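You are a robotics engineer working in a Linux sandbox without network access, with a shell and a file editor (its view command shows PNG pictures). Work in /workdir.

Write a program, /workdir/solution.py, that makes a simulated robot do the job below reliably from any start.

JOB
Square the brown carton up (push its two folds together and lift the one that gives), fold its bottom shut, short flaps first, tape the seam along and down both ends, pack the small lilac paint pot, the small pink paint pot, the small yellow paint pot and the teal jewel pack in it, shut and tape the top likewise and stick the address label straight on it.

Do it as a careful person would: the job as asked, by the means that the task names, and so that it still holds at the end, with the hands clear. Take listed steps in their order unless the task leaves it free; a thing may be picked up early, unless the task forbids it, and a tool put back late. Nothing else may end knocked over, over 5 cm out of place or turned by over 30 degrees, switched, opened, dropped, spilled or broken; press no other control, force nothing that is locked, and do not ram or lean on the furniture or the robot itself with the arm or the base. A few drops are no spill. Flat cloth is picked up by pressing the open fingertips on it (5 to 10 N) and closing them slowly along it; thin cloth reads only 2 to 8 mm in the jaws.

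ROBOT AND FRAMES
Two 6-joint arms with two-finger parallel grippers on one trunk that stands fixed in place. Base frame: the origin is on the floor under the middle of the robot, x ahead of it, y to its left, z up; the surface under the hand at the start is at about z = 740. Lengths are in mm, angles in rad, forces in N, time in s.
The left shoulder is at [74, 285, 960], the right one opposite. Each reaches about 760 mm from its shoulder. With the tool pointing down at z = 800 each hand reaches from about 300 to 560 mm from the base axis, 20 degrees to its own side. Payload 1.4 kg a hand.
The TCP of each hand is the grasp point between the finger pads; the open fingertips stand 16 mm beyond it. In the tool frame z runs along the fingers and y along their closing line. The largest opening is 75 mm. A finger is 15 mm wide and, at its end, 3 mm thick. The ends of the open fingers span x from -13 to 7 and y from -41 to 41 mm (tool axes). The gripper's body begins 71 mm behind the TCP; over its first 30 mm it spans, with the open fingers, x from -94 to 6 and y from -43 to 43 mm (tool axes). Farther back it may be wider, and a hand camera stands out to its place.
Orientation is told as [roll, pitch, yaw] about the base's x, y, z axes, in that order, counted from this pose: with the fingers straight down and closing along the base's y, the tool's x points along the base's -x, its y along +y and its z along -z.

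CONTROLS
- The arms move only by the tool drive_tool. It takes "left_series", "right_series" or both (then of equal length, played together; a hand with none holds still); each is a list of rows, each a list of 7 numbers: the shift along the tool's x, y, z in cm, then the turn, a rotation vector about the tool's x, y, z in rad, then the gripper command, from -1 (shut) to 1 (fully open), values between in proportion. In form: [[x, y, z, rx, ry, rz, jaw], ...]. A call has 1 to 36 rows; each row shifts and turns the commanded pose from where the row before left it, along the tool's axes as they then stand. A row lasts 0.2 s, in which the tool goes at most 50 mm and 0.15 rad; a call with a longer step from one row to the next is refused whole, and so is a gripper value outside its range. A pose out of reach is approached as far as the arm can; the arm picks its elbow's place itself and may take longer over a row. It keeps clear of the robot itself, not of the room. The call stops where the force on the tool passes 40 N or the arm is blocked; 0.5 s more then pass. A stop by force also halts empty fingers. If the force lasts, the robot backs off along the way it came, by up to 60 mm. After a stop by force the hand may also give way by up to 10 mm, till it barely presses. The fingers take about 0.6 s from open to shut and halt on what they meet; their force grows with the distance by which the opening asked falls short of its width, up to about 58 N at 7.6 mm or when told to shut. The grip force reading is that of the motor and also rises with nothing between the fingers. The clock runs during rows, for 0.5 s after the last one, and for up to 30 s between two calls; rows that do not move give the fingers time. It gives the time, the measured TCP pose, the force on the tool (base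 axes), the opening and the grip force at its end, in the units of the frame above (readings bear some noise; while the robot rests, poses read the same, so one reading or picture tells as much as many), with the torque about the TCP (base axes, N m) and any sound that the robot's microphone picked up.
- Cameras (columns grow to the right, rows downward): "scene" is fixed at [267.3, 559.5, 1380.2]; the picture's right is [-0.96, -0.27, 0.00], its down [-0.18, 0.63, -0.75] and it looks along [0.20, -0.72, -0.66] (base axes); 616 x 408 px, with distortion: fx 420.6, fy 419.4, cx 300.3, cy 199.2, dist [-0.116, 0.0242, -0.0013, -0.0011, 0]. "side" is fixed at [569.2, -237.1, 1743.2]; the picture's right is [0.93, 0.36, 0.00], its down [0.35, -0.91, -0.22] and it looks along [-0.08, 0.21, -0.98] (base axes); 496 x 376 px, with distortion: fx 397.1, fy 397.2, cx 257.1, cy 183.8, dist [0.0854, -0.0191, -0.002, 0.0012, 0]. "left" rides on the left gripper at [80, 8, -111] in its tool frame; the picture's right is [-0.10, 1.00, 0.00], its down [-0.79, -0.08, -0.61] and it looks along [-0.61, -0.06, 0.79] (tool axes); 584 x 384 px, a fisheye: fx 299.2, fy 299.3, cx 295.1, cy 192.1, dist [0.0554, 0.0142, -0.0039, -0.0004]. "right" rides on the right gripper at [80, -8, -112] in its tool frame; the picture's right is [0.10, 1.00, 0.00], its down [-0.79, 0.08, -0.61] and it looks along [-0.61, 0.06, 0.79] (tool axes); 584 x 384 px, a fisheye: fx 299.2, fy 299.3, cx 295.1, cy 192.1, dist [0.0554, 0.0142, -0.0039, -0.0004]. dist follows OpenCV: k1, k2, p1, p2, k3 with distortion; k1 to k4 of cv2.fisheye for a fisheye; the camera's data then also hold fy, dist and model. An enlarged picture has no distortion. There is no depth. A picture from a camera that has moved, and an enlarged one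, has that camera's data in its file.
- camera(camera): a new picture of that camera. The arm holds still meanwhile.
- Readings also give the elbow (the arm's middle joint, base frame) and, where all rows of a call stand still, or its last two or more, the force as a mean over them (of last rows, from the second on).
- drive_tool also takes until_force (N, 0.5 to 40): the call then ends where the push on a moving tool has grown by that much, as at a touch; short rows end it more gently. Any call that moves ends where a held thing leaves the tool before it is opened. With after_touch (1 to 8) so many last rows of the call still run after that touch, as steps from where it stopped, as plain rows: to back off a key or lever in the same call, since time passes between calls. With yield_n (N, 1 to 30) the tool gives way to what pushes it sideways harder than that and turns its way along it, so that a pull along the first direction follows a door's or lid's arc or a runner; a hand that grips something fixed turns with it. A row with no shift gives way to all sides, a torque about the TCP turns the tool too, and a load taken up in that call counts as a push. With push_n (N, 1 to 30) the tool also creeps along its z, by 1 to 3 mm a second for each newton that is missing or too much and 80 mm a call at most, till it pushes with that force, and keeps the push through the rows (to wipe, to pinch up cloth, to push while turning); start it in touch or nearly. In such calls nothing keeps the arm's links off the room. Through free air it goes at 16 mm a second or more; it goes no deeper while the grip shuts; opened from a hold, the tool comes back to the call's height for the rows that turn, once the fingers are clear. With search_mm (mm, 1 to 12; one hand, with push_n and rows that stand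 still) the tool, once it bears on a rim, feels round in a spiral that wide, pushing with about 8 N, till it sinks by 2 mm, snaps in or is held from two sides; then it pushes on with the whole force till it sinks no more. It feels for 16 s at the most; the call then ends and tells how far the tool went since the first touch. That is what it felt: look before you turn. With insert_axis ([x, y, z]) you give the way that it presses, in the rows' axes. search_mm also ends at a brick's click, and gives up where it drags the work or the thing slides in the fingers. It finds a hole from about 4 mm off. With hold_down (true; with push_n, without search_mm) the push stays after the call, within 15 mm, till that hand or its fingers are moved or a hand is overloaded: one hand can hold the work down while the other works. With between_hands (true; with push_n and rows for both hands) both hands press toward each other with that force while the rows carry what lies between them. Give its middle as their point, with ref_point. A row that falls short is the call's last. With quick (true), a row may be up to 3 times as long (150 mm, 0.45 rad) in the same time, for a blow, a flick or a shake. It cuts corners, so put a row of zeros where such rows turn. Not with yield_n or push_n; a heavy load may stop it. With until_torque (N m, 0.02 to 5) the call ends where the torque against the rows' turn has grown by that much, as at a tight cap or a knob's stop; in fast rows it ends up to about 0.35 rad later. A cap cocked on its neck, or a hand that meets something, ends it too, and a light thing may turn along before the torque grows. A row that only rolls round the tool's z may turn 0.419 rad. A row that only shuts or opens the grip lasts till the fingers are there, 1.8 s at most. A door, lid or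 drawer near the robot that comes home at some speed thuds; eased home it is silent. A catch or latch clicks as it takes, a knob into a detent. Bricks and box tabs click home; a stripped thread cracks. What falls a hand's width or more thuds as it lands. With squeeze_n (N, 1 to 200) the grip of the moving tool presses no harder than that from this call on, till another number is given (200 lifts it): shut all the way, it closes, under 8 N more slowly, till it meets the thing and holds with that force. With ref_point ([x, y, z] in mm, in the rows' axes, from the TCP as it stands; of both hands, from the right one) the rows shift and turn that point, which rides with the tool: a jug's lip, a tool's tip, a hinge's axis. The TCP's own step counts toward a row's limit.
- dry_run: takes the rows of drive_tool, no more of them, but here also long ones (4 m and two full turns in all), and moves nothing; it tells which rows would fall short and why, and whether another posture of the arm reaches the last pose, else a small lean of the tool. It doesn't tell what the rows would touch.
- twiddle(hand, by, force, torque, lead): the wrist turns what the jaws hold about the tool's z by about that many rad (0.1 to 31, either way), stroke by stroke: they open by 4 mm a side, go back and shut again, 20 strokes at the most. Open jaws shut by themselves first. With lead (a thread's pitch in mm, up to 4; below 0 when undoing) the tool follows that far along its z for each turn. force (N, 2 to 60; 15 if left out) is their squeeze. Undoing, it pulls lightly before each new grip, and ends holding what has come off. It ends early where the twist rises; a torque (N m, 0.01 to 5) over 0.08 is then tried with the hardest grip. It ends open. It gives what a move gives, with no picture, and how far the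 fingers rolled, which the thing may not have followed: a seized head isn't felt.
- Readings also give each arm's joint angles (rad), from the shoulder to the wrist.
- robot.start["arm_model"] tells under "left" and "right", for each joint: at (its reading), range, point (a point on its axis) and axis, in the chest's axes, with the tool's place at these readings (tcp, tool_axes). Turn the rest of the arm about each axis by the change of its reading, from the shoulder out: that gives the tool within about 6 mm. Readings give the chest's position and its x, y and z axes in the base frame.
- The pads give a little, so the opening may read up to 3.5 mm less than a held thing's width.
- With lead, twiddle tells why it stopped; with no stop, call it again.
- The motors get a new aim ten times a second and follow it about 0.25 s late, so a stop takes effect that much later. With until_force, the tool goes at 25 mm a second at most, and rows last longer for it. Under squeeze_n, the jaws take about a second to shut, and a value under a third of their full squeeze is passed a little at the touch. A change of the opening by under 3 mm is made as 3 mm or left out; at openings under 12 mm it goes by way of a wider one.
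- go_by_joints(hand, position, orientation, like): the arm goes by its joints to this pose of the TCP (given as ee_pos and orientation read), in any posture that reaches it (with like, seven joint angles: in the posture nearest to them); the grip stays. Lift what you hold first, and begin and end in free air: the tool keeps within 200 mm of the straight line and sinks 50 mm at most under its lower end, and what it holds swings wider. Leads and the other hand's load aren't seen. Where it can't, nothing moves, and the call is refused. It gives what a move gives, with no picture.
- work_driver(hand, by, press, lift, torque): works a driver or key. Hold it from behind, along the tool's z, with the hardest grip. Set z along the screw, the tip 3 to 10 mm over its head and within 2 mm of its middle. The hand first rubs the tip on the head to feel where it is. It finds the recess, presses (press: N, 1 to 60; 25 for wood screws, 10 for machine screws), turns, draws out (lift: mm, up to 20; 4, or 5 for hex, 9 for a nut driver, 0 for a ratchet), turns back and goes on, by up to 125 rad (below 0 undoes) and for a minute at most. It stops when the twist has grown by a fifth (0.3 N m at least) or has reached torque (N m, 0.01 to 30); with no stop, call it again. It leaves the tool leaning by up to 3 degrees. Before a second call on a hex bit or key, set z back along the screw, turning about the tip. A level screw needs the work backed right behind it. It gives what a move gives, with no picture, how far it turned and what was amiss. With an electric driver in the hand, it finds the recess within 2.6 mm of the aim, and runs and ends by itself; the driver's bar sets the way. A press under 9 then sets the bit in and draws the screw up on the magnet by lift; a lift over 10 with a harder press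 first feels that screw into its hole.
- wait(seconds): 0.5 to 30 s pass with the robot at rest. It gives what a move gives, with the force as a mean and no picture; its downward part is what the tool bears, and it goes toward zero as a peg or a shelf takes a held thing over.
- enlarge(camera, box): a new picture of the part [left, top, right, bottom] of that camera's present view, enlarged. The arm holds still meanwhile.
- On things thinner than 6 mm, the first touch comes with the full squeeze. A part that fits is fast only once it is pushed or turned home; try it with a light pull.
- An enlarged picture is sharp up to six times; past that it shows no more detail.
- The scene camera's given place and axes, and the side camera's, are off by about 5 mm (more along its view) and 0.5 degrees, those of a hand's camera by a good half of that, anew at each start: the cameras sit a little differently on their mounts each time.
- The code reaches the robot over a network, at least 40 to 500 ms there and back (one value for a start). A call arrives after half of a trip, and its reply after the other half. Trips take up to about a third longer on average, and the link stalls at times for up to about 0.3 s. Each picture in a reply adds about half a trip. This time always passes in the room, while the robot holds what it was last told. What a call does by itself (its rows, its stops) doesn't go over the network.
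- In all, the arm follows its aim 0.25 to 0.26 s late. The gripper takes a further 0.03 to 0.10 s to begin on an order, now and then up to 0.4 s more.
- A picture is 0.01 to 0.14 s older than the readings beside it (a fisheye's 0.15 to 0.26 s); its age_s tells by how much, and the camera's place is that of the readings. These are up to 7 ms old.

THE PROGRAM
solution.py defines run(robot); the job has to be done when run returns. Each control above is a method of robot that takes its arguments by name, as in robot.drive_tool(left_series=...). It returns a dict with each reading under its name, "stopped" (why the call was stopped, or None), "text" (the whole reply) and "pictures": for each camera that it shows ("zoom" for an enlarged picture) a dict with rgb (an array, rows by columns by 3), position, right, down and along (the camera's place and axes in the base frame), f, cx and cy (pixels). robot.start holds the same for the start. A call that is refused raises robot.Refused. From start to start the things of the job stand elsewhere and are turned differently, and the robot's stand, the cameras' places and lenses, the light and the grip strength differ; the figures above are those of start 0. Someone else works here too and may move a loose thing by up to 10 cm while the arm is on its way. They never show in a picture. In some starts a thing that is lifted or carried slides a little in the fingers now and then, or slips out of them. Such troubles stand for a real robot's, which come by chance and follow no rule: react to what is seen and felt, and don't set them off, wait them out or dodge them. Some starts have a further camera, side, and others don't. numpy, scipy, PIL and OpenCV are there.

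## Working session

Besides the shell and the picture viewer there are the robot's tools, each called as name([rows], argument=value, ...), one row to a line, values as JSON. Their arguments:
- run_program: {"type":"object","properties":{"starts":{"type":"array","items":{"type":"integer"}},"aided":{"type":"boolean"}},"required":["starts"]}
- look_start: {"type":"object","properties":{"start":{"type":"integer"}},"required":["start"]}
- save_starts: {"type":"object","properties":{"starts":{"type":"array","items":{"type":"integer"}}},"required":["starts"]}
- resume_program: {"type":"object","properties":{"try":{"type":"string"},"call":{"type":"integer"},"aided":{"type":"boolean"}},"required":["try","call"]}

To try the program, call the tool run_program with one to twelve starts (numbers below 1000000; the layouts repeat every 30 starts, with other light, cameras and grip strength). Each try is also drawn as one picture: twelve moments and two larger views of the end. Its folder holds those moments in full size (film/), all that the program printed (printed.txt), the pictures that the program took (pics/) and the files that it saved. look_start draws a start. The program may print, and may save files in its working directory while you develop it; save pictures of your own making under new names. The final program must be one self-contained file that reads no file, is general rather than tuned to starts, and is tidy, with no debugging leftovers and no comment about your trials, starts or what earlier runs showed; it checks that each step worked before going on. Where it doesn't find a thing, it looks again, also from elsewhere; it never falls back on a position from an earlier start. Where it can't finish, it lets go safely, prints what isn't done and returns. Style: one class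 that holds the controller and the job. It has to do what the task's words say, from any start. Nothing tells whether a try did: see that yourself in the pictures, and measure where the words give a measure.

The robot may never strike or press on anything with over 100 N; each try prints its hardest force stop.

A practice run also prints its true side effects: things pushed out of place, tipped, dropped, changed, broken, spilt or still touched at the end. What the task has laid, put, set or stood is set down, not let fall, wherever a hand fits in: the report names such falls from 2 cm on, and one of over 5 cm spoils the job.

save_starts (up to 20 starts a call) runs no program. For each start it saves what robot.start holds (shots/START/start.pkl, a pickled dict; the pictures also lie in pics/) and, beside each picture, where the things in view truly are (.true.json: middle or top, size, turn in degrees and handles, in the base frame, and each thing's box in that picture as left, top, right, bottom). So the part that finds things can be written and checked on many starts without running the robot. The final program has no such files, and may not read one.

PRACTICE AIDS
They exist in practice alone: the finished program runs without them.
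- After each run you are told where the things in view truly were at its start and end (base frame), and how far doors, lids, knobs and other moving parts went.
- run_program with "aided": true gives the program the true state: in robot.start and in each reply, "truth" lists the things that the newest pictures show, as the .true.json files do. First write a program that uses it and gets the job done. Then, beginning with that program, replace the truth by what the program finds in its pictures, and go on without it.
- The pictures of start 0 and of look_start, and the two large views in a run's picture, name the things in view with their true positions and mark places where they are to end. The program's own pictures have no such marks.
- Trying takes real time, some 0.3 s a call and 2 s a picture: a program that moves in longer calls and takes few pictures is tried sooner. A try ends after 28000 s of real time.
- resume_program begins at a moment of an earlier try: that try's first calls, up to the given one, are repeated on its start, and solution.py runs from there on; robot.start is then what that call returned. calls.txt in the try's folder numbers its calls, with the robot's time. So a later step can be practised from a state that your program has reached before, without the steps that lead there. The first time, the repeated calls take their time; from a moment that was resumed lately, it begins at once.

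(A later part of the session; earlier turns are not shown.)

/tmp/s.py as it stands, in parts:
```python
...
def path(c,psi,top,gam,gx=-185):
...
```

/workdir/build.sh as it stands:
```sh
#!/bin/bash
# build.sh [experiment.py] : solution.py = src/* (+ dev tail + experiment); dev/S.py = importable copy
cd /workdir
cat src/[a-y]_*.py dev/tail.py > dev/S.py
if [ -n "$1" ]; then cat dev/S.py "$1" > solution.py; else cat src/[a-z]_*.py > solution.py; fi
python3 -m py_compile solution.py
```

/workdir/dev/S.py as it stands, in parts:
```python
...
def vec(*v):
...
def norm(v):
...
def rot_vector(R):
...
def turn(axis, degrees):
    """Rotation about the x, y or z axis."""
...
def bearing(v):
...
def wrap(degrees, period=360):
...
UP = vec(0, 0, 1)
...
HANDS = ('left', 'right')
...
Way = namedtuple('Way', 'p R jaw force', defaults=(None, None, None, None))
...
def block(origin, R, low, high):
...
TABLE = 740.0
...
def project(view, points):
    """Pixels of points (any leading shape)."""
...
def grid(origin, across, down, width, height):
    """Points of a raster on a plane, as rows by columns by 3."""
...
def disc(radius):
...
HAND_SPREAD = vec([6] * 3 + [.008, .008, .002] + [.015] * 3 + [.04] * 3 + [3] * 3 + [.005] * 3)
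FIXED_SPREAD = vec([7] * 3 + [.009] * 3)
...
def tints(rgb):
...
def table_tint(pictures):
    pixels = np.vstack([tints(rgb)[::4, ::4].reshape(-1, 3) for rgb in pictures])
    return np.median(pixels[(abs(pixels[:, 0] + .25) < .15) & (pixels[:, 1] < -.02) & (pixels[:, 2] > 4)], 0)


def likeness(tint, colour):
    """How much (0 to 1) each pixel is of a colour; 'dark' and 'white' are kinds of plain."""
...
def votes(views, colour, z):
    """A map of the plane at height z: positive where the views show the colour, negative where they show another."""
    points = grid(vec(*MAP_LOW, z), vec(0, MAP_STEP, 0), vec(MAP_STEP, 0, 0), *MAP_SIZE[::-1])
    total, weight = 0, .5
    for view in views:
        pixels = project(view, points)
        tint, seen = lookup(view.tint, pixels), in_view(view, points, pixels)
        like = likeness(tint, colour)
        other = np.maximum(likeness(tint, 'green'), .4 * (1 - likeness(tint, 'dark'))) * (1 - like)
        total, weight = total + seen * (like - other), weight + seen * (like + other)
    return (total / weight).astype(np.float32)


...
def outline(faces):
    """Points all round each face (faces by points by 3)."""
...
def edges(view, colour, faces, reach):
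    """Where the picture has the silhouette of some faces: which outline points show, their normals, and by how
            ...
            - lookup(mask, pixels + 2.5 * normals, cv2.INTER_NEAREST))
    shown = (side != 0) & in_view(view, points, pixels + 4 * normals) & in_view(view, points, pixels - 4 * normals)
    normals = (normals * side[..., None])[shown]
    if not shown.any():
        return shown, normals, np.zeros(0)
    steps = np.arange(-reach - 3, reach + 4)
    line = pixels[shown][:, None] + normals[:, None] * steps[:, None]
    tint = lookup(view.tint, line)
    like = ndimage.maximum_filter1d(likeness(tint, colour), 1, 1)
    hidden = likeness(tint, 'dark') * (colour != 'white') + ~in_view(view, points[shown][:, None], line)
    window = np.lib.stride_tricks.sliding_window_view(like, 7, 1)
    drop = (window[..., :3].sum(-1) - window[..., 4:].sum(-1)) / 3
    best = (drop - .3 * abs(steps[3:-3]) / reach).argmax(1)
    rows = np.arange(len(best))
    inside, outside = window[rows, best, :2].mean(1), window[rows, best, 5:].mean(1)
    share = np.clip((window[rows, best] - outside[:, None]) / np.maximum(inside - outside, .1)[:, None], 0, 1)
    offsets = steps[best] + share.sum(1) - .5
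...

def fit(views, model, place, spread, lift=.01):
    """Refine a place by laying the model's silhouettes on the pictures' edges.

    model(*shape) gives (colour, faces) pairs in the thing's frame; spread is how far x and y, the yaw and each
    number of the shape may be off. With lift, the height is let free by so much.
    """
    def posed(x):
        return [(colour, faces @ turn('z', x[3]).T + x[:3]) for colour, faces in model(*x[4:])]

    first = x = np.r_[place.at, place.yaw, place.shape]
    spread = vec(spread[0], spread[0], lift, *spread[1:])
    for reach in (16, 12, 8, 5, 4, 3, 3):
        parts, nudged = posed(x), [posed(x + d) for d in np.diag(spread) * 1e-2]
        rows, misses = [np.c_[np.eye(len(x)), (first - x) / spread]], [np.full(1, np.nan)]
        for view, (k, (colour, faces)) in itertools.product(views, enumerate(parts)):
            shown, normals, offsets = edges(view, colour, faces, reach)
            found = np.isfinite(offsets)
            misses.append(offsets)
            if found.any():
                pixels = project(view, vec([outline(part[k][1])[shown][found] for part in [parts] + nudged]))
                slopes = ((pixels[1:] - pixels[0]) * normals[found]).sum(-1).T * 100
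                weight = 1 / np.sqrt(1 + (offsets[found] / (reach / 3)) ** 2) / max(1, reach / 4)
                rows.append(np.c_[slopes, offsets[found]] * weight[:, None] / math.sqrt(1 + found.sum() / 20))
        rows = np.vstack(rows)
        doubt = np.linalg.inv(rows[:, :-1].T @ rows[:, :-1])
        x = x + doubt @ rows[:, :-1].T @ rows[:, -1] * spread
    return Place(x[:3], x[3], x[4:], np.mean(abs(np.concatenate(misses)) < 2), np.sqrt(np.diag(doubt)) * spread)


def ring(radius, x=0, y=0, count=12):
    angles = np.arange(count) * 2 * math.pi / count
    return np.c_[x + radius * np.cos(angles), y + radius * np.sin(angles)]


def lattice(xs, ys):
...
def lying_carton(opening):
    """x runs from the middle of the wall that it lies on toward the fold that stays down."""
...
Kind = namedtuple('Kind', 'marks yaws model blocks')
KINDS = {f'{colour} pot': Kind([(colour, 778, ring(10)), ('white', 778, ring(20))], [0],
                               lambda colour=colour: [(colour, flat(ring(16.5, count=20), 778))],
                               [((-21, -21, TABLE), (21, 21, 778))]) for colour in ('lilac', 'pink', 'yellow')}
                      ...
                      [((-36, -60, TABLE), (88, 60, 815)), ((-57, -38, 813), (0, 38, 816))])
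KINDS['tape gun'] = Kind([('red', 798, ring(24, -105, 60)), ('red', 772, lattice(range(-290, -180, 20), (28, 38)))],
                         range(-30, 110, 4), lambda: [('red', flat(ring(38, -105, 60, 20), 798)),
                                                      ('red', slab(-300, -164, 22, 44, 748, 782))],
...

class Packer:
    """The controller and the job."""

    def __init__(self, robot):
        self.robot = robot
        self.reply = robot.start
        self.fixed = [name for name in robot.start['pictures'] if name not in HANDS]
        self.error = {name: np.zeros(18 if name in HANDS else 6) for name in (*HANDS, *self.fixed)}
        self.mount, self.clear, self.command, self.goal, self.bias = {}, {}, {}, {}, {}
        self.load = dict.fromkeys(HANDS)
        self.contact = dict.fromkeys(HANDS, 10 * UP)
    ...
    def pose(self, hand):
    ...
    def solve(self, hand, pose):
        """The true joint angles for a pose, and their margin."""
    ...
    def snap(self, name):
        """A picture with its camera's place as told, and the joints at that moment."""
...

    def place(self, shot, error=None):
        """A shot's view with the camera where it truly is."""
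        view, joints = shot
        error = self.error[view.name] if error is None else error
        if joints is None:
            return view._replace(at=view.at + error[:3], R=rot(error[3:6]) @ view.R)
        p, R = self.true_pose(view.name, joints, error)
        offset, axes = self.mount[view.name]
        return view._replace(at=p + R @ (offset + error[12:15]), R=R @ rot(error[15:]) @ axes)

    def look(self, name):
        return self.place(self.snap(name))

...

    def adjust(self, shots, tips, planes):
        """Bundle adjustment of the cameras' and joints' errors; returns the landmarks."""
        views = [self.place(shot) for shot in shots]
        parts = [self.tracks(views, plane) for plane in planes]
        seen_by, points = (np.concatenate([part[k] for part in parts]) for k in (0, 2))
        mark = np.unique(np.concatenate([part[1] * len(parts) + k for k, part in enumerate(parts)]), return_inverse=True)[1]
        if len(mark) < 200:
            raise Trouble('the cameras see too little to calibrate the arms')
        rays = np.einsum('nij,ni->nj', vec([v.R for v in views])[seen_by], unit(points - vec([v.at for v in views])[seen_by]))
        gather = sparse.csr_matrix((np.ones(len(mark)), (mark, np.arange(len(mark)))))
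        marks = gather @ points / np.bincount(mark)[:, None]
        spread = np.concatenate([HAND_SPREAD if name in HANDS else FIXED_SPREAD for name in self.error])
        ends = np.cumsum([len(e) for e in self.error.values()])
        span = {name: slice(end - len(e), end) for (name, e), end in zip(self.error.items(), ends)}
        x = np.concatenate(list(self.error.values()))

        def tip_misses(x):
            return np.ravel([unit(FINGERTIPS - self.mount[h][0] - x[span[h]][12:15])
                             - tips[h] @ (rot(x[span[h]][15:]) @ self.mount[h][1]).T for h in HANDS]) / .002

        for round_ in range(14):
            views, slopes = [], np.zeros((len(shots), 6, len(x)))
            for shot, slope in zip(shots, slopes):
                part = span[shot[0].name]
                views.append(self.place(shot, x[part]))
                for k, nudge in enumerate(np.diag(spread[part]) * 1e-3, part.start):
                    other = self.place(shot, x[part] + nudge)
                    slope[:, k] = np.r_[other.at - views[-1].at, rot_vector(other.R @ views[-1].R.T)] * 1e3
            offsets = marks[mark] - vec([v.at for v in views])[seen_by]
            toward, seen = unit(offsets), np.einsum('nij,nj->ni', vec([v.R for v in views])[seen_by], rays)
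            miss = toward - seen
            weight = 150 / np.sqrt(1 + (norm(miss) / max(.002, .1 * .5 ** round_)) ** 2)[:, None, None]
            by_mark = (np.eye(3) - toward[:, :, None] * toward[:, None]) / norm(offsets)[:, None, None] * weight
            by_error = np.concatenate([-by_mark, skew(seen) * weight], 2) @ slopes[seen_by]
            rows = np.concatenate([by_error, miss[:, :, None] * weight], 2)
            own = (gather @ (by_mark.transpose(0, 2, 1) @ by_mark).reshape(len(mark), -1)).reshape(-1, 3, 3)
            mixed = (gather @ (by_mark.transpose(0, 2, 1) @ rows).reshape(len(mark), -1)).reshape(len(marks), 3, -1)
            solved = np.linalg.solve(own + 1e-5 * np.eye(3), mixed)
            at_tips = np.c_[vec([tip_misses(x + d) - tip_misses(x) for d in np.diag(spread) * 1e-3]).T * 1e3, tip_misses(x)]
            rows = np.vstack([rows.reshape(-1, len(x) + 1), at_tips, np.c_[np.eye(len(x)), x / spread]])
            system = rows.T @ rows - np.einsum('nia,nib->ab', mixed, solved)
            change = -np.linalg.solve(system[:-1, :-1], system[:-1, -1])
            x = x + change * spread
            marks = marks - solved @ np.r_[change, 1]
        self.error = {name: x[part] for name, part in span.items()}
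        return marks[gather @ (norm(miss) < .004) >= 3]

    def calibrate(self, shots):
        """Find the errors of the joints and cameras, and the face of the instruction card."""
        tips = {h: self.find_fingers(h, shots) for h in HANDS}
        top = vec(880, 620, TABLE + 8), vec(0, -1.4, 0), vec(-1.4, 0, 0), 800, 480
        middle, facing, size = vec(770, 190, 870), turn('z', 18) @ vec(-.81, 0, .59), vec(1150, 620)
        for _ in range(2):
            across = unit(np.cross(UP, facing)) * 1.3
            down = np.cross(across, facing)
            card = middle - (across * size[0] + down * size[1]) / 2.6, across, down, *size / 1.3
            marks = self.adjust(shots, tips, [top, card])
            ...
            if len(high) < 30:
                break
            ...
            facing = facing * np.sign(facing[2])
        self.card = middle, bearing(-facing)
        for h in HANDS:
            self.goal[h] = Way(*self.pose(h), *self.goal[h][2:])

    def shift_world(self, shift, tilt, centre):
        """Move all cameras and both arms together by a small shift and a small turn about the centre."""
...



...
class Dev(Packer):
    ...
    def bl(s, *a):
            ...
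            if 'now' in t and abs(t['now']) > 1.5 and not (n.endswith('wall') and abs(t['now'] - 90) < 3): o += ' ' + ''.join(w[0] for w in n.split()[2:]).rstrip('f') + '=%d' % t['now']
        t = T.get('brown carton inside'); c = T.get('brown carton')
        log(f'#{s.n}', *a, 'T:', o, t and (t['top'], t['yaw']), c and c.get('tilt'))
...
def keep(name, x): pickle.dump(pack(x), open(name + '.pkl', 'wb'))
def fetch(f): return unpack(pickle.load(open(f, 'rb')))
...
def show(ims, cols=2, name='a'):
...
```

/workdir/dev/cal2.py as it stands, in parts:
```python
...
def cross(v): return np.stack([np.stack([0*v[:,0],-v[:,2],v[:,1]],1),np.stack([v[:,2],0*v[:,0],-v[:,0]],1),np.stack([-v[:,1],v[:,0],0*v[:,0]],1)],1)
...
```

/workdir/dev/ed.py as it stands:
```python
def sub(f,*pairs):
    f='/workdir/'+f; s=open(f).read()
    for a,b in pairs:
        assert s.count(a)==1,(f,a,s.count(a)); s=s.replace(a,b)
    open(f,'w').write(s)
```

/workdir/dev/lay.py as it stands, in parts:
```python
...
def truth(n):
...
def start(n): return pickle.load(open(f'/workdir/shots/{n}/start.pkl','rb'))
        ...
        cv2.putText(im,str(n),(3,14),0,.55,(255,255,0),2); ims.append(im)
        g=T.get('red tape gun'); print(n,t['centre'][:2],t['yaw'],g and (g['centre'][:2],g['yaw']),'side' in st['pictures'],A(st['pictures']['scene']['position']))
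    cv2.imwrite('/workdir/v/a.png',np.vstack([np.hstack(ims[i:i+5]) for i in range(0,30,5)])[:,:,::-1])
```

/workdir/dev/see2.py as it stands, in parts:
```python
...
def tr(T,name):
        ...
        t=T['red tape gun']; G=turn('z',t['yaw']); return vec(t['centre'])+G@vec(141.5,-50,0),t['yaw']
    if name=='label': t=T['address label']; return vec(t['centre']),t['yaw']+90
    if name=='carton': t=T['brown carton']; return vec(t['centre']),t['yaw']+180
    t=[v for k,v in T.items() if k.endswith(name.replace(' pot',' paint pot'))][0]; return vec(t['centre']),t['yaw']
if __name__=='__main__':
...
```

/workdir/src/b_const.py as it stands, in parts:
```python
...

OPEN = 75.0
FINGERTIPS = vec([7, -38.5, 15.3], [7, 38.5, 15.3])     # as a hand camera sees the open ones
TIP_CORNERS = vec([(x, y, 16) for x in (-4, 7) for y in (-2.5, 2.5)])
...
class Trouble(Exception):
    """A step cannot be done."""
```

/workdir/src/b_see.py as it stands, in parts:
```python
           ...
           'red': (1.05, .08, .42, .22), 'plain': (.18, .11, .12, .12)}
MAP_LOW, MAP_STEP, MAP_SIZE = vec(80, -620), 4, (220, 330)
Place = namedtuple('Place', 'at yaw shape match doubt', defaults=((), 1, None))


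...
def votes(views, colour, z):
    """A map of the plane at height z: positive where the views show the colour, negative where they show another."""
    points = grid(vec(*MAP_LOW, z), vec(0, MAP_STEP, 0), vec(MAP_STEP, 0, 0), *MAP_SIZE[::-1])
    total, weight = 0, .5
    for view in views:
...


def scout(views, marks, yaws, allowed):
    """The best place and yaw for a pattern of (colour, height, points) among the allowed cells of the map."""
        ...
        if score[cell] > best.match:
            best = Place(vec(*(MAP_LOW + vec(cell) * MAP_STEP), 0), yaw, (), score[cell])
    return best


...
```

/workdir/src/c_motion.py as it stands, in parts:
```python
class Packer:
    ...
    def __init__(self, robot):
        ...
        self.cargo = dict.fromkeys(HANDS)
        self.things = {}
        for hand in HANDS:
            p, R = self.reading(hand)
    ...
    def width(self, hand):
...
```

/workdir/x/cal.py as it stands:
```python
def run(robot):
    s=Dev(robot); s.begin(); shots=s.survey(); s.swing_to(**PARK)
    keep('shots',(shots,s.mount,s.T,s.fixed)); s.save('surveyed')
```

```bash
cd /workdir; cat > dev/see1.py <<'E'
from S import *
import lay,glob
def raw(n): return fetch(sorted(glob.glob(f'/workdir/runs/*_start{n}/shots.pkl'))[-1])
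def packer(n,cls=Dev):
    shots,mount,T,fixed=raw(n)
    class R: start=lay.start(n)
    s=cls(R); s.mount=mount; s.T=dict(lay.truth(n),**T); return s,shots
def load(n):
    "bundle-adjusted packer (cached)"
    f=f'/workdir/v/cal{n}.pkl'; s,shots=packer(n)
    if os.path.exists(f): s.__dict__.update(fetch(f)); return s,shots
    s.calibrate(shots); keep(f[:-4],{k:v for k,v in s.__dict__.items() if k not in('robot','reply')}); return s,shots
def classes(v):
    C=dict(green=(0,140,0),brown=(200,120,40),lilac=(160,100,255),pink=(255,80,200),yellow=(255,255,0),teal=(0,220,220),red=(255,0,0),white=(255,255,255),dark=(60,60,120))
    return np.clip(sum(likeness(v.tint,k)[...,None]*vec(c) for k,c in C.items()),0,255).astype(np.uint8)
def tr(T,name):
    if name=='tape gun':
        t=T['red tape gun']; G=turn('z',t['yaw']); return vec(t['centre'])+G@vec(141.5,-50,0),t['yaw']
    if name=='label': t=T['address label']; return vec(t['centre']),t['yaw']+90
    if name=='carton': t=T['brown carton']; return vec(t['centre']),t['yaw']+180
    t=[v for k,v in T.items() if k.endswith(name.replace(' pot',' paint pot'))][0]; return vec(t['centre']),t['yaw']
def pmap(f,xs):
    import multiprocessing as mp
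    with mp.Pool(os.cpu_count()) as p: return p.map(f,xs,1)
LAYS=[int(f.split('start')[1].split('/')[0]) for f in glob.glob('/workdir/runs/*/shots.pkl')]; LAYS=sorted({n for n in LAYS if n<30})
E
nproc; python3 - <<'E'
import sys; sys.path.insert(0,'dev')
from ed import sub
sub('src/d_calib.py',
("""    def place(self, shot, error=None):
        \"\"\"A shot's view with the camera where it truly is.\"\"\"
        view, joints = shot
""","""    def tinted(self, shot):
        view, joints = shot
        return view._replace(tint=tints(view.rgb) - self.cast[view.name]), joints

    def place(self, shot, error=None):
        \"\"\"A shot's view with the camera where it truly is.\"\"\"
        view, joints = shot
"""),
("return self.place(self.snap(name))","return self.place(self.tinted(self.snap(name)))"),
("""    def adjust(self, shots, tips, planes):
""","""    def spans(self):
        \"\"\"Where each camera's errors stand in the list of all, and the spread of that list.\"\"\"
        ends = np.cumsum([len(e) for e in self.error.values()])
        return ({name: slice(end - len(e), end) for (name, e), end in zip(self.error.items(), ends)},
                np.concatenate([HAND_SPREAD if name in HANDS else FIXED_SPREAD for name in self.error]))

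    def placed(self, shots, x):
        \"\"\"The views under the errors x, and how each shifts and turns with each error.\"\"\"
        span, spread = self.spans()
        views, slopes = [], np.zeros((len(shots), 6, len(x)))
        for shot, slope in zip(shots, slopes):
            part = span[shot[0].name]
            views.append(self.place(shot, x[part]))
            for k, nudge in enumerate(np.diag(spread[part]) * 1e-3, part.start):
                other = self.place(shot, x[part] + nudge)
                slope[:, k] = np.r_[other.at - views[-1].at, rot_vector(other.R @ views[-1].R.T)] * 1e3
        return views, slopes

    def adjust(self, shots, tips, planes):
"""),
("""        spread = np.concatenate([HAND_SPREAD if name in HANDS else FIXED_SPREAD for name in self.error])
        ends = np.cumsum([len(e) for e in self.error.values()])
        span = {name: slice(end - len(e), end) for (name, e), end in zip(self.error.items(), ends)}
        x = np.concatenate(list(self.error.values()))

""","""        span, spread = self.spans()
        x = np.concatenate(list(self.error.values()))

"""),
("""            views, slopes = [], np.zeros((len(shots), 6, len(x)))
            for shot, slope in zip(shots, slopes):
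                part = span[shot[0].name]
                views.append(self.place(shot, x[part]))
                for k, nudge in enumerate(np.diag(spread[part]) * 1e-3, part.start):
                    other = self.place(shot, x[part] + nudge)
                    slope[:, k] = np.r_[other.at - views[-1].at, rot_vector(other.R @ views[-1].R.T)] * 1e3
""","""            views, slopes = self.placed(shots, x)
"""),
("""        self.error = {name: x[part] for name, part in span.items()}
        return marks""","""        self.error = {name: x[part] for name, part in span.items()}
        self.adjusted = x, system[:-1, :-1]
        return marks"""),
("""        self.card = middle, bearing(-facing)
        for h in HANDS:
            self.goal[h] = Way(*self.pose(h), *self.goal[h][2:])
""","""        self.cast = {name: table_tint([view.rgb for view, _ in shots if view.name == name]) for name in self.error}
"""))
s=open('/workdir/src/d_calib.py').read(); s=s[:s.index('    def shift_world')]
s+='''    def level(self, shots, places, reaches):
        """Correct the errors further by the edges of things whose heights are known."""
        span, spread = self.spans()
        x, (first, certainty) = np.concatenate(list(self.error.values())), self.adjusted
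        for reach in reaches:
            views, slopes = self.placed(shots, x)
            system, pull, steps = certainty.copy(), certainty @ ((first - x) / spread), {}
            for name, place in places.items():
                own, by_view, offsets, seen_by, _ = edge_terms(views, KINDS[name].model, place, reach)
                rows = np.c_[np.einsum('ni,nij->nj', by_view, slopes[seen_by]), offsets]
                steps[name] = np.linalg.solve(own.T @ own + np.eye(own.shape[1]) * .01, own.T @ rows)
                reduced = rows.T @ (rows - own @ steps[name])
                system, pull = system + reduced[:-1, :-1], pull + reduced[:-1, -1]
            change = np.linalg.solve(system, pull)
            x = x + change * spread
            for name, step in steps.items():
                places[name] = nudged(places[name], step @ np.r_[-change, 1])
        self.error = {name: x[part] for name, part in span.items()}

'''
open('/workdir/src/d_calib.py','w').write(s)
s=open('/workdir/src/b_see.py').read()
a=s.index('def fit('); b=s.index('def ring(')
s=s[:a]+'''def nudged(place, step):
    """A place moved by a step in x, y, yaw and the numbers of its shape."""
    return place._replace(at=place.at + vec(*step[:2], 0), yaw=place.yaw + step[2], shape=vec(place.shape) + step[3:])


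def posed(model, place):
    return [(colour, faces @ turn('z', place.yaw).T + place.at) for colour, faces in model(*place.shape)]


def edge_terms(views, model, place, reach):
    """Weighted equations from the edges within reach (mm) of a model's silhouettes: their slopes by the place and
    by their view's pose, their offsets and their views; last, the share of the outline that lies on edges."""
    count = 3 + len(place.shape)
    rows, misses = [np.zeros((0, count + 8))], [np.full(1, np.nan)]
    others = [posed(model, nudged(place, step)) for step in np.eye(count) * .01]
    for k, (colour, faces) in enumerate(posed(model, place)):
        points = outline(faces)
        moves = vec([outline(other[k][1]) - points for other in others]) * 100
        for index, view in enumerate(views):
            scale = view.f[0] / norm(points.mean((0, 1)) - view.at)
            pixels = int(np.clip(reach * scale, 2, 24))
            shown, normals, offsets = edges(view, colour, faces, pixels)
            found = np.isfinite(offsets)
            misses.append(offsets / max(1, 1.5 * scale))
            if found.any():
                at, offsets = points[shown][found], offsets[found]
                shifted = project(view, at + np.eye(3)[:, None] * .1) - project(view, at)
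                slope = (shifted * normals[found]).sum(-1).T * 10
                weight = 1 / np.sqrt((1 + (3 * offsets / pixels) ** 2) * (1 + len(at) / 20)) / max(1, pixels / 4)
                terms = np.c_[(moves[:, shown][:, found] * slope).sum(-1).T, -slope, np.cross(slope, at - view.at), offsets]
                rows.append(np.c_[terms * weight[:, None], np.full(len(at), index)])
    rows = np.vstack(rows)
    return rows[:, :count], rows[:, count:-2], rows[:, -2], rows[:, -1].astype(int), np.mean(abs(np.concatenate(misses)) < 2)


def fit(views, model, place, spread, reach=None):
    """Refine a place by laying the model's silhouettes on the pictures' edges.

    model(*shape) gives (colour, faces) pairs in the thing's frame; spread is how far x and y, the yaw and each
    number of the shape may be off.
    """
    spread, moved = vec(spread[0], *spread), 0
    for share in (1, 1, .7, .5, .35, .25, 0, 0):
        own, _, offsets, _, match = edge_terms(views, model, place, max(3, (reach or 1.5 * spread[0]) * share))
        doubt = np.linalg.inv(own.T @ own + np.diag(spread ** -2))
        step = doubt @ (own.T @ offsets - moved / spread ** 2)
        place, moved = nudged(place, step), moved + step
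    return place._replace(match=match, doubt=np.sqrt(np.diag(doubt)))


'''+s[b:]
s=s.replace("like = ndimage.maximum_filter1d(likeness(tint, colour), 1, 1)","like = likeness(tint, colour)")
s=s.replace("ring(16.5, count=20)","ring(15.8, count=20)").replace("ring(38, -105, 60, 20)","ring(34.5, -105, 60, 20)")
s=s.replace("""(pixels[:, 2] > 4)], 0)""","""(pixels[:, 2] > 4)], 0).astype(np.float32)""")
s=s.replace("""

class Packer""","""
""") if 'class Packer' in s else s
s=s.rstrip('\n')+"""
KINDS['blank'] = Kind([('brown', 748, lattice(range(-248, 110, 43), (-114, 0, 114))),
                       ('green', TABLE, np.vstack([lattice(range(-248, 110, 43), (-140, 140)), lattice((-275, 125), range(-100, 101, 40))]))],
                      range(30, 210, 4), lambda: lying_carton(2), [((-263, -127, TABLE), (113, 127, 755))])


"""
open('/workdir/src/b_see.py','w').write(s)
E
./build.sh x/cal.py; cat > dev/t.py <<'E'
from see1 import *
def job(n):
    t=time.process_time()
    try: s,shots=load(n)
    except Trouble as e: return np.zeros((440,660,3),np.uint8)
    views=[s.place(s.tinted(x)) for x in shots]
    g=votes(views,'green',740); im=cv2.resize(np.dstack([np.clip(g*100+110,0,255).astype(np.uint8)]*3),None,fx=1.2,fy=1.2)[::-1,::-1].copy(); cv2.putText(im,str(n),(3,20),0,.7,(255,255,0),2)
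    return im
cv2.setNumThreads(1); show(pmap(job,LAYS),4)
E
cd v; export OMP_NUM_THREADS=1 OPENBLAS_NUM_THREADS=1; time python3 ../dev/t.py
```

```text
2
real	2m12.614s
user	4m0.904s
sys	0m7.679s
```

View /workdir/v/a.png

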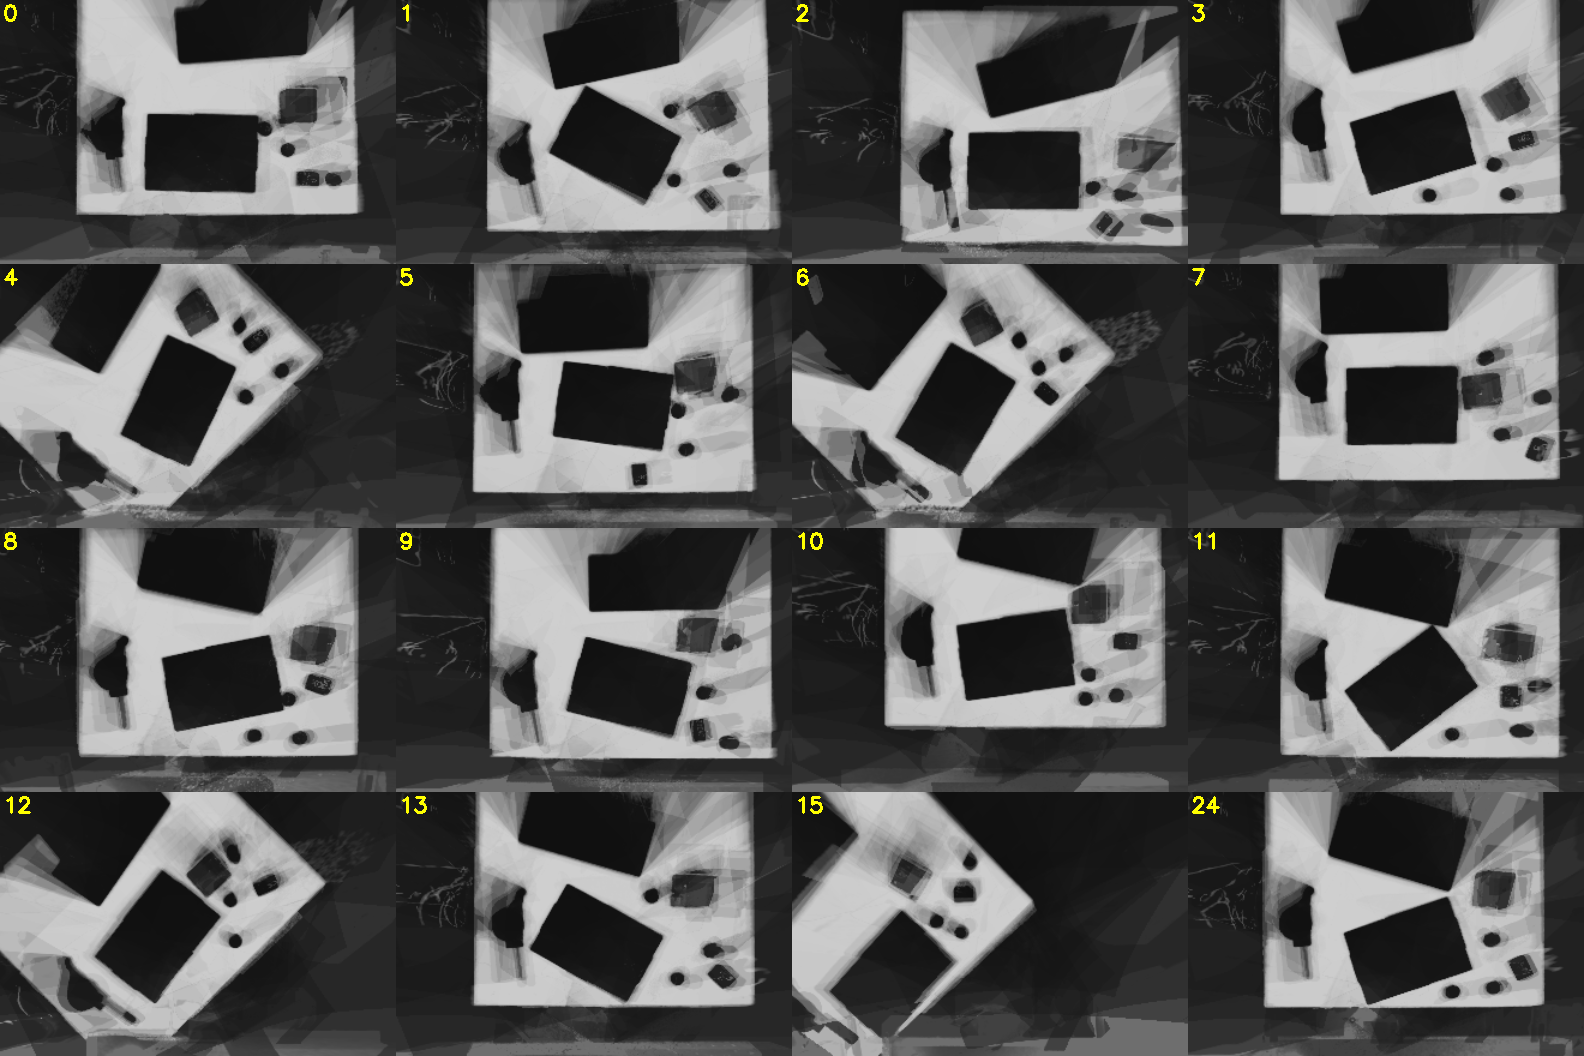

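```bash
cd /workdir; python3 - <<'E'
import sys; sys.path.insert(0,'dev')
from ed import sub
s=open('/workdir/src/b_see.py').read()
s=s.rstrip('\n')+"""
KINDS['card'] = Kind([('white', 752, lattice([9], range(-200, 201, 40))), ('white', 960, lattice([160], range(-200, 201, 40))),
                      ('green', TABLE, np.vstack([lattice([-12], range(-200, 201, 40)), lattice((0, 20), (-225, 225))]))],
                     range(-40, 90, 3), lambda: [('white', vec([[(0, -210, 741), (175, -210, 981), (175, 210, 981), (0, 210, 741)]]))],
                     [((x, -212, TABLE), (180, 212, TABLE + (x + 35) * 1.38)) for x in range(0, 170, 35)])


def table_frame(views):
    \"\"\"The near right corner of the green table top, its yaw and its width.\"\"\"
    green = cv2.morphologyEx((votes(views, 'green', TABLE) > .5).astype(np.uint8), cv2.MORPH_OPEN, disc(2))
    patches = ndimage.label(green)[0]
    points = MAP_LOW + MAP_STEP * np.argwhere((np.bincount(patches.ravel())[patches] > 600) & (patches > 0))
    if len(points) < 3000:
        raise Trouble('the table is not seen')
    hull = points[spatial.ConvexHull(points).vertices]

    def hugging(yaw):
        own = hull @ turn('z', yaw)[:2, :2]
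        return sum(np.ptp(own[own[:, k] < own[:, k].min() + 8, 1 - k]) for k in (0, 1))

    yaws = np.arange(-20, 65, .5)
    scores = vec([hugging(yaw) for yaw in yaws])
    yaw = yaws[scores > scores.max() * .97].mean()
    own = hull @ turn('z', yaw)[:2, :2]
    return Place(turn('z', yaw) @ vec(*own.min(0) - 2, 0), yaw, (np.ptp(own[:, 1]) + 4,))


"""
s=s.replace("""MAP_LOW, MAP_STEP, MAP_SIZE = vec(80, -620), 4, (220, 330)
""","""MAP_LOW, MAP_STEP, MAP_SIZE = vec(80, -620), 4, (220, 330)
MAP = grid(vec(*MAP_LOW, 0), vec(0, MAP_STEP, 0), vec(MAP_STEP, 0, 0), *MAP_SIZE[::-1])
""").replace("""    points = grid(vec(*MAP_LOW, z), vec(0, MAP_STEP, 0), vec(MAP_STEP, 0, 0), *MAP_SIZE[::-1])
    total, weight = 0, .5""","""    points, total, weight = MAP + z * UP, 0, .5""").replace("Place(vec(*(MAP_LOW + vec(cell) * MAP_STEP), 0), yaw, (), score[cell])","Place(MAP[cell], yaw, (), score[cell])")
open('/workdir/src/b_see.py','w').write(s)
sub('src/c_motion.py',("        self.things = {}\n","        self.places, self.things = {}, {}\n"))
open('/workdir/src/e_find.py','w').write('''    # ------------------------------------------------------------ keeping track of things

    def inset(self, points):
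        """How far points lie inside the table's near and side edges."""
        own = (points - self.table.at) @ turn('z', self.table.yaw)
        return np.minimum(own[..., 0], np.minimum(own[..., 1], self.table.shape[0] - own[..., 1]))

    def note(self, name, place):
        self.places[name] = place
        self.things[name] = [block(place.at, turn('z', place.yaw), *box) for box in KINDS[name].blocks]
        return place

    def search(self, views, name, allowed=True):
        """Find a thing anywhere on the table."""
        kind = KINDS[name]
        place = scout(views, kind.marks, kind.yaws, (self.inset(MAP) > 10) & allowed)
        return fit(views, kind.model, place, (5, 4)) if place.match > .2 else None

    def map_table(self, shots):
        """Find the table and everything on it, and level the calibration by them."""
        shots = [self.tinted(shot) for shot in shots]
        found = {}
        for names, reaches in ((('blank', 'tape gun'), (20, 14, 10, 7, 5, 4)), (('label', *GOODS), (4, 4, 3, 3))):
            views = [self.place(shot) for shot in shots]
            self.table = table_frame(views)
            for name in names:
                place = self.search(views, name)
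                if place:
                    found[name] = place
            self.level(shots, found, reaches)
        views = [self.place(shot) for shot in shots]
        for name, place in found.items():
            self.note(name, fit(views, KINDS[name].model, place, (2, 2)))
        card = self.search(views, 'card')
        if card:
            self.note('card', card)
        corner, axes = self.table.at, turn('z', self.table.yaw)
        self.things['room'] = [block(corner, axes, (-900, -500, 0), (1500, -45, 2000)),
                               block(corner, axes, (0, self.table.shape[0] + 20, 0), (1500, 2000, TABLE + 50))]
        for h in HANDS:
            self.goal[h] = Way(*self.pose(h), *self.goal[h][2:])

''')
sub('src/b_const.py',("OPEN = 75.0\n","GOODS = ('lilac pot', 'pink pot', 'yellow pot', 'jewel pack')\nOPEN = 75.0\n"))
sub('dev/see1.py',("if name=='carton': t=T['brown carton']","if name=='blank': t=T['brown carton']"))
E
./build.sh x/cal.py; cat > dev/t.py <<'E'
from see1 import *
def job(n):
    s,shots=load(n); s.places={}; t=time.process_time(); s.map_table(shots); o='%2d'%n
    for k in ('blank','tape gun','label',*GOODS):
        if k not in s.places: o+=' |%s MISSING'%k; continue
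        try: P,y=tr(s.T,k)
        except Exception: o+=' | ?'; continue
        p=s.places[k]; o+=' |%5.1f%5.1f'%tuple((p.at-P)[:2])+('' if 'pot' in k else '%5.1f'%wrap(p.yaw-y,180))+' %2d'%(p.match*100)
    keep(f'/workdir/v/map{n}',{k:v for k,v in s.__dict__.items() if k not in('robot','reply')})
    c=s.places.get('card'); return o+' T %.0f %.0f %.1f %.0f'%(*s.table.at[:2],s.table.yaw,s.table.shape[0])+(' C %.0f %.0f %.0f %2d'%(*c.at[:2],c.yaw,c.match*100) if c else '')+' %.0fs'%(time.process_time()-t)
cv2.setNumThreads(1); print('\n'.join(pmap(job,LAYS)))
E
cd v; export OMP_NUM_THREADS=1 OPENBLAS_NUM_THREADS=1; time python3 ../dev/t.py
```

```text
 0 | -2.6  2.6  0.7 87 | -1.9  5.7  0.3 65 | -1.6  0.1 -0.3 32 | -0.8  2.2 89 |  0.1 -0.6 84 |  0.0  0.2 77 | -0.9  1.0 -0.3 74 T 246 -494 0.0 948 C 767 -116 4 26 8s
 1 | -3.0  2.6  0.6 88 | -4.5  3.4 -0.2 62 |  0.8  7.7  0.2 33 | -0.6  3.2 87 | -1.7  3.4 91 | -1.7  2.8 74 | -2.9  2.2 -3.3 69 T 195 -549 0.2 945 C 708 -31 12 29 9s
 2 | -0.8 -3.5 -0.1 84 |  0.3 -2.8 -1.0 73 | -4.1 -2.9 -0.6 39 | -4.6 -4.8 74 | -2.3 -3.5 80 | -2.2 -3.4 62 | -2.6 -2.8 -0.6 59 T 158 -597 0.8 937 C 621 -164 14 23 8s
 3 |  1.3  2.3  0.9 89 |  0.1  5.5  0.2 65 |  7.7  7.6  0.7 29 |  3.1  0.6 83 |  1.2  2.5 88 |  3.1  2.2 77 |  3.5  1.6 -1.1 64 T 251 -548 0.5 946 C 778 -41 15 30 9s
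 4 | -2.7  0.8 -0.1 90 |  1.1 -2.8 -2.6 64 | -3.5  2.2  1.5 47 | -0.5 -1.3 90 | -0.8 -0.8 88 |  0.2 -2.9 69 |  0.5 -0.6  1.7 62 T 667 -392 45.8 939 C 712 303 59 26 8s
 5 |  2.8  4.5  0.3 86 |  2.3  5.8  0.2 61 |  6.1  3.1 -0.4 35 |  5.6  1.0 90 |  4.6  2.5 86 |  3.3  2.0 70 |  2.6  2.9  0.4 66 T 203 -497 0.2 945 C 681 71 3 28 9s
 6 | -5.8  2.9  0.4 88 | -3.0 -2.3 -2.6 62 | -8.9  5.1  1.7 45 | -4.1  0.5 88 | -3.9  2.0 77 | -2.1 -0.1 63 | -4.3  1.1  1.3 65 T 661 -388 45.2 939 C 705 310 51 31 8s
 7 | -6.2  5.1  0.7 89 | -5.8  7.0  0.4 63 | -4.8  3.9 -0.5 36 | -5.0  3.4 86 | -3.3  2.5 88 | -8.0  2.0 65 | -5.2  0.8  0.5 59 T 242 -542 0.0 940 C 740 41 1 30 8s
 8 |  2.8 -4.6  0.7 88 |  3.2 -1.1  0.0 62 |  2.4 -4.9  0.0 38 |  2.5 -4.3 95 |  1.6 -5.0 82 |  1.4 -3.4 71 |  3.0 -4.2 -0.5 67 T 198 -502 0.0 944 C 726 40 -13 32 9s
 9 | -3.8 -5.0 -0.3 90 | -2.7 -4.8 -0.9 66 | -0.5 -6.3 -1.3 36 | -2.5 -6.6 96 | -3.8 -4.1 85 | -5.6 -4.5 81 | -4.9 -4.3  1.3 71 T 190 -554 0.0 944 C 688 -152 0 26 9s
10 |  5.4 -1.4  0.1 87 |  4.9  0.2 -0.2 66 |  5.6 -0.7  0.6 39 |  5.6 -0.6 89 |  3.7 -0.1 82 |  3.8  0.4 71 |  4.2 -1.8  1.9 72 T 294 -542 -0.5 946 C 793 -229 -2  8 9s
11 | -1.1 -1.2  0.3 86 | -0.4 -2.9 -1.1 58 | -3.2  0.8 -0.0 37 | -2.8  0.2 96 | -4.3 -0.4 83 |yellow pot MISSING | -3.8 -3.4 -0.1 65 T 188 -543 -0.5 939 C 684 42 -14 30 8s
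12 | -6.9 -0.5  0.0 84 | -4.4 -3.5 -1.3 60 | -5.6  1.0  1.3 49 | -5.4 -2.9 92 | -5.1 -2.4 91 | -6.7 -1.9 58 | -5.5 -3.0  1.8 58 T 658 -393 45.0 937 C 746 254 55 33 10s
13 |  1.9 -2.0  0.0 89 |  0.5 -1.4 -0.3 61 |  2.7 -4.9  0.4 32 |  2.4 -5.3 94 |  4.6 -4.2 84 |  2.9 -6.0 84 |  3.0 -7.6  0.6 64 T 246 -506 0.0 948 C 743 90 -16 29 9s
15 |  1.5 -4.6  1.1 74 | ? |  1.8 -5.5 -0.5 44 |  4.2 -5.2 79 |  3.2 -4.4 73 |  4.6 -6.3 60 |  2.5 -5.4 -4.8 59 T 590 -113 44.5 779 C 713 13 -43 13 8s
24 | -2.5  0.9  1.0 93 | -3.8  5.6  0.2 63 | -0.6  2.1 -0.0 36 | -1.1 -0.0 90 |  0.1  1.9 82 | -1.7  1.6 80 | -0.8  0.7 -1.8 78 T 244 -496 0.2 944 C 694 22 -17 34 9s
real	1m11.135s
user	2m17.542s
sys	0m1.502s
```

```bash
cd /workdir; cat >> dev/see1.py <<'E'
def mapped(n,cls=Dev):
    s,shots=packer(n,cls); s.__dict__.update(fetch(f'/workdir/v/map{n}.pkl')); return s,shots
def overlay(v,model,place,reach=4,zoom=3,pad=12):
    "crop of a view with model outline (blue) and found edges (yellow)"
    parts=posed(model,place); px=np.vstack([project(v,outline(f)).reshape(-1,2) for _,f in parts]); lo=np.clip(px.min(0)-pad,0,vec(v.rgb.shape[1::-1])-20).astype(int); hi=np.clip(px.max(0)+pad,lo+20,v.rgb.shape[1::-1]).astype(int)
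    zoom=min(zoom,420/(hi-lo).max()); im=cv2.resize(v.rgb[lo[1]:hi[1],lo[0]:hi[0]],None,fx=zoom,fy=zoom,interpolation=cv2.INTER_CUBIC); P=lambda p:tuple(((p-lo+.5)*zoom).astype(int))
    for c,f in parts:
        shown,nrm,off=edges(v,c,f,reach)
        for p,k,o in zip(project(v,outline(f))[shown],nrm,off):
            cv2.circle(im,P(p),1,(0,80,255),-1)
            if np.isfinite(o): cv2.circle(im,P(p+k*o),1,(255,255,0),-1)
    return im
def best(views,model,place,cnt):
    by=edge_terms(views,model,place,4)[3]; k=np.bincount(by,minlength=len(views))/vec([norm(v.at-place.at-760*UP) for v in views]); return [views[i] for i in np.argsort(-k)[:cnt]]
E
cat > dev/t.py <<'E'
from see1 import *
ims=[]
for n,name in ((24,'tape gun'),(4,'tape gun'),(3,'label'),(1,'label')):
    s,shots=mapped(n); views=[s.place(s.tinted(x)) for x in shots]; p=s.places[name]; m=KINDS[name].model
    ims+=[overlay(v,m,p,zoom=4) for v in best(views,m,p,4)]
show(ims,4)
s,shots=mapped(11); views=[s.place(s.tinted(x)) for x in shots]; k=KINDS['yellow pot']; print(scout(views,k.marks,k.yaws,s.inset(MAP)>10))
E
cd v; python3 ../dev/t.py
```

```text
Place(at=array([ 432., -464.,    0.]), yaw=0, shape=(), match=np.float32(0.15026994), doubt=None)
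```

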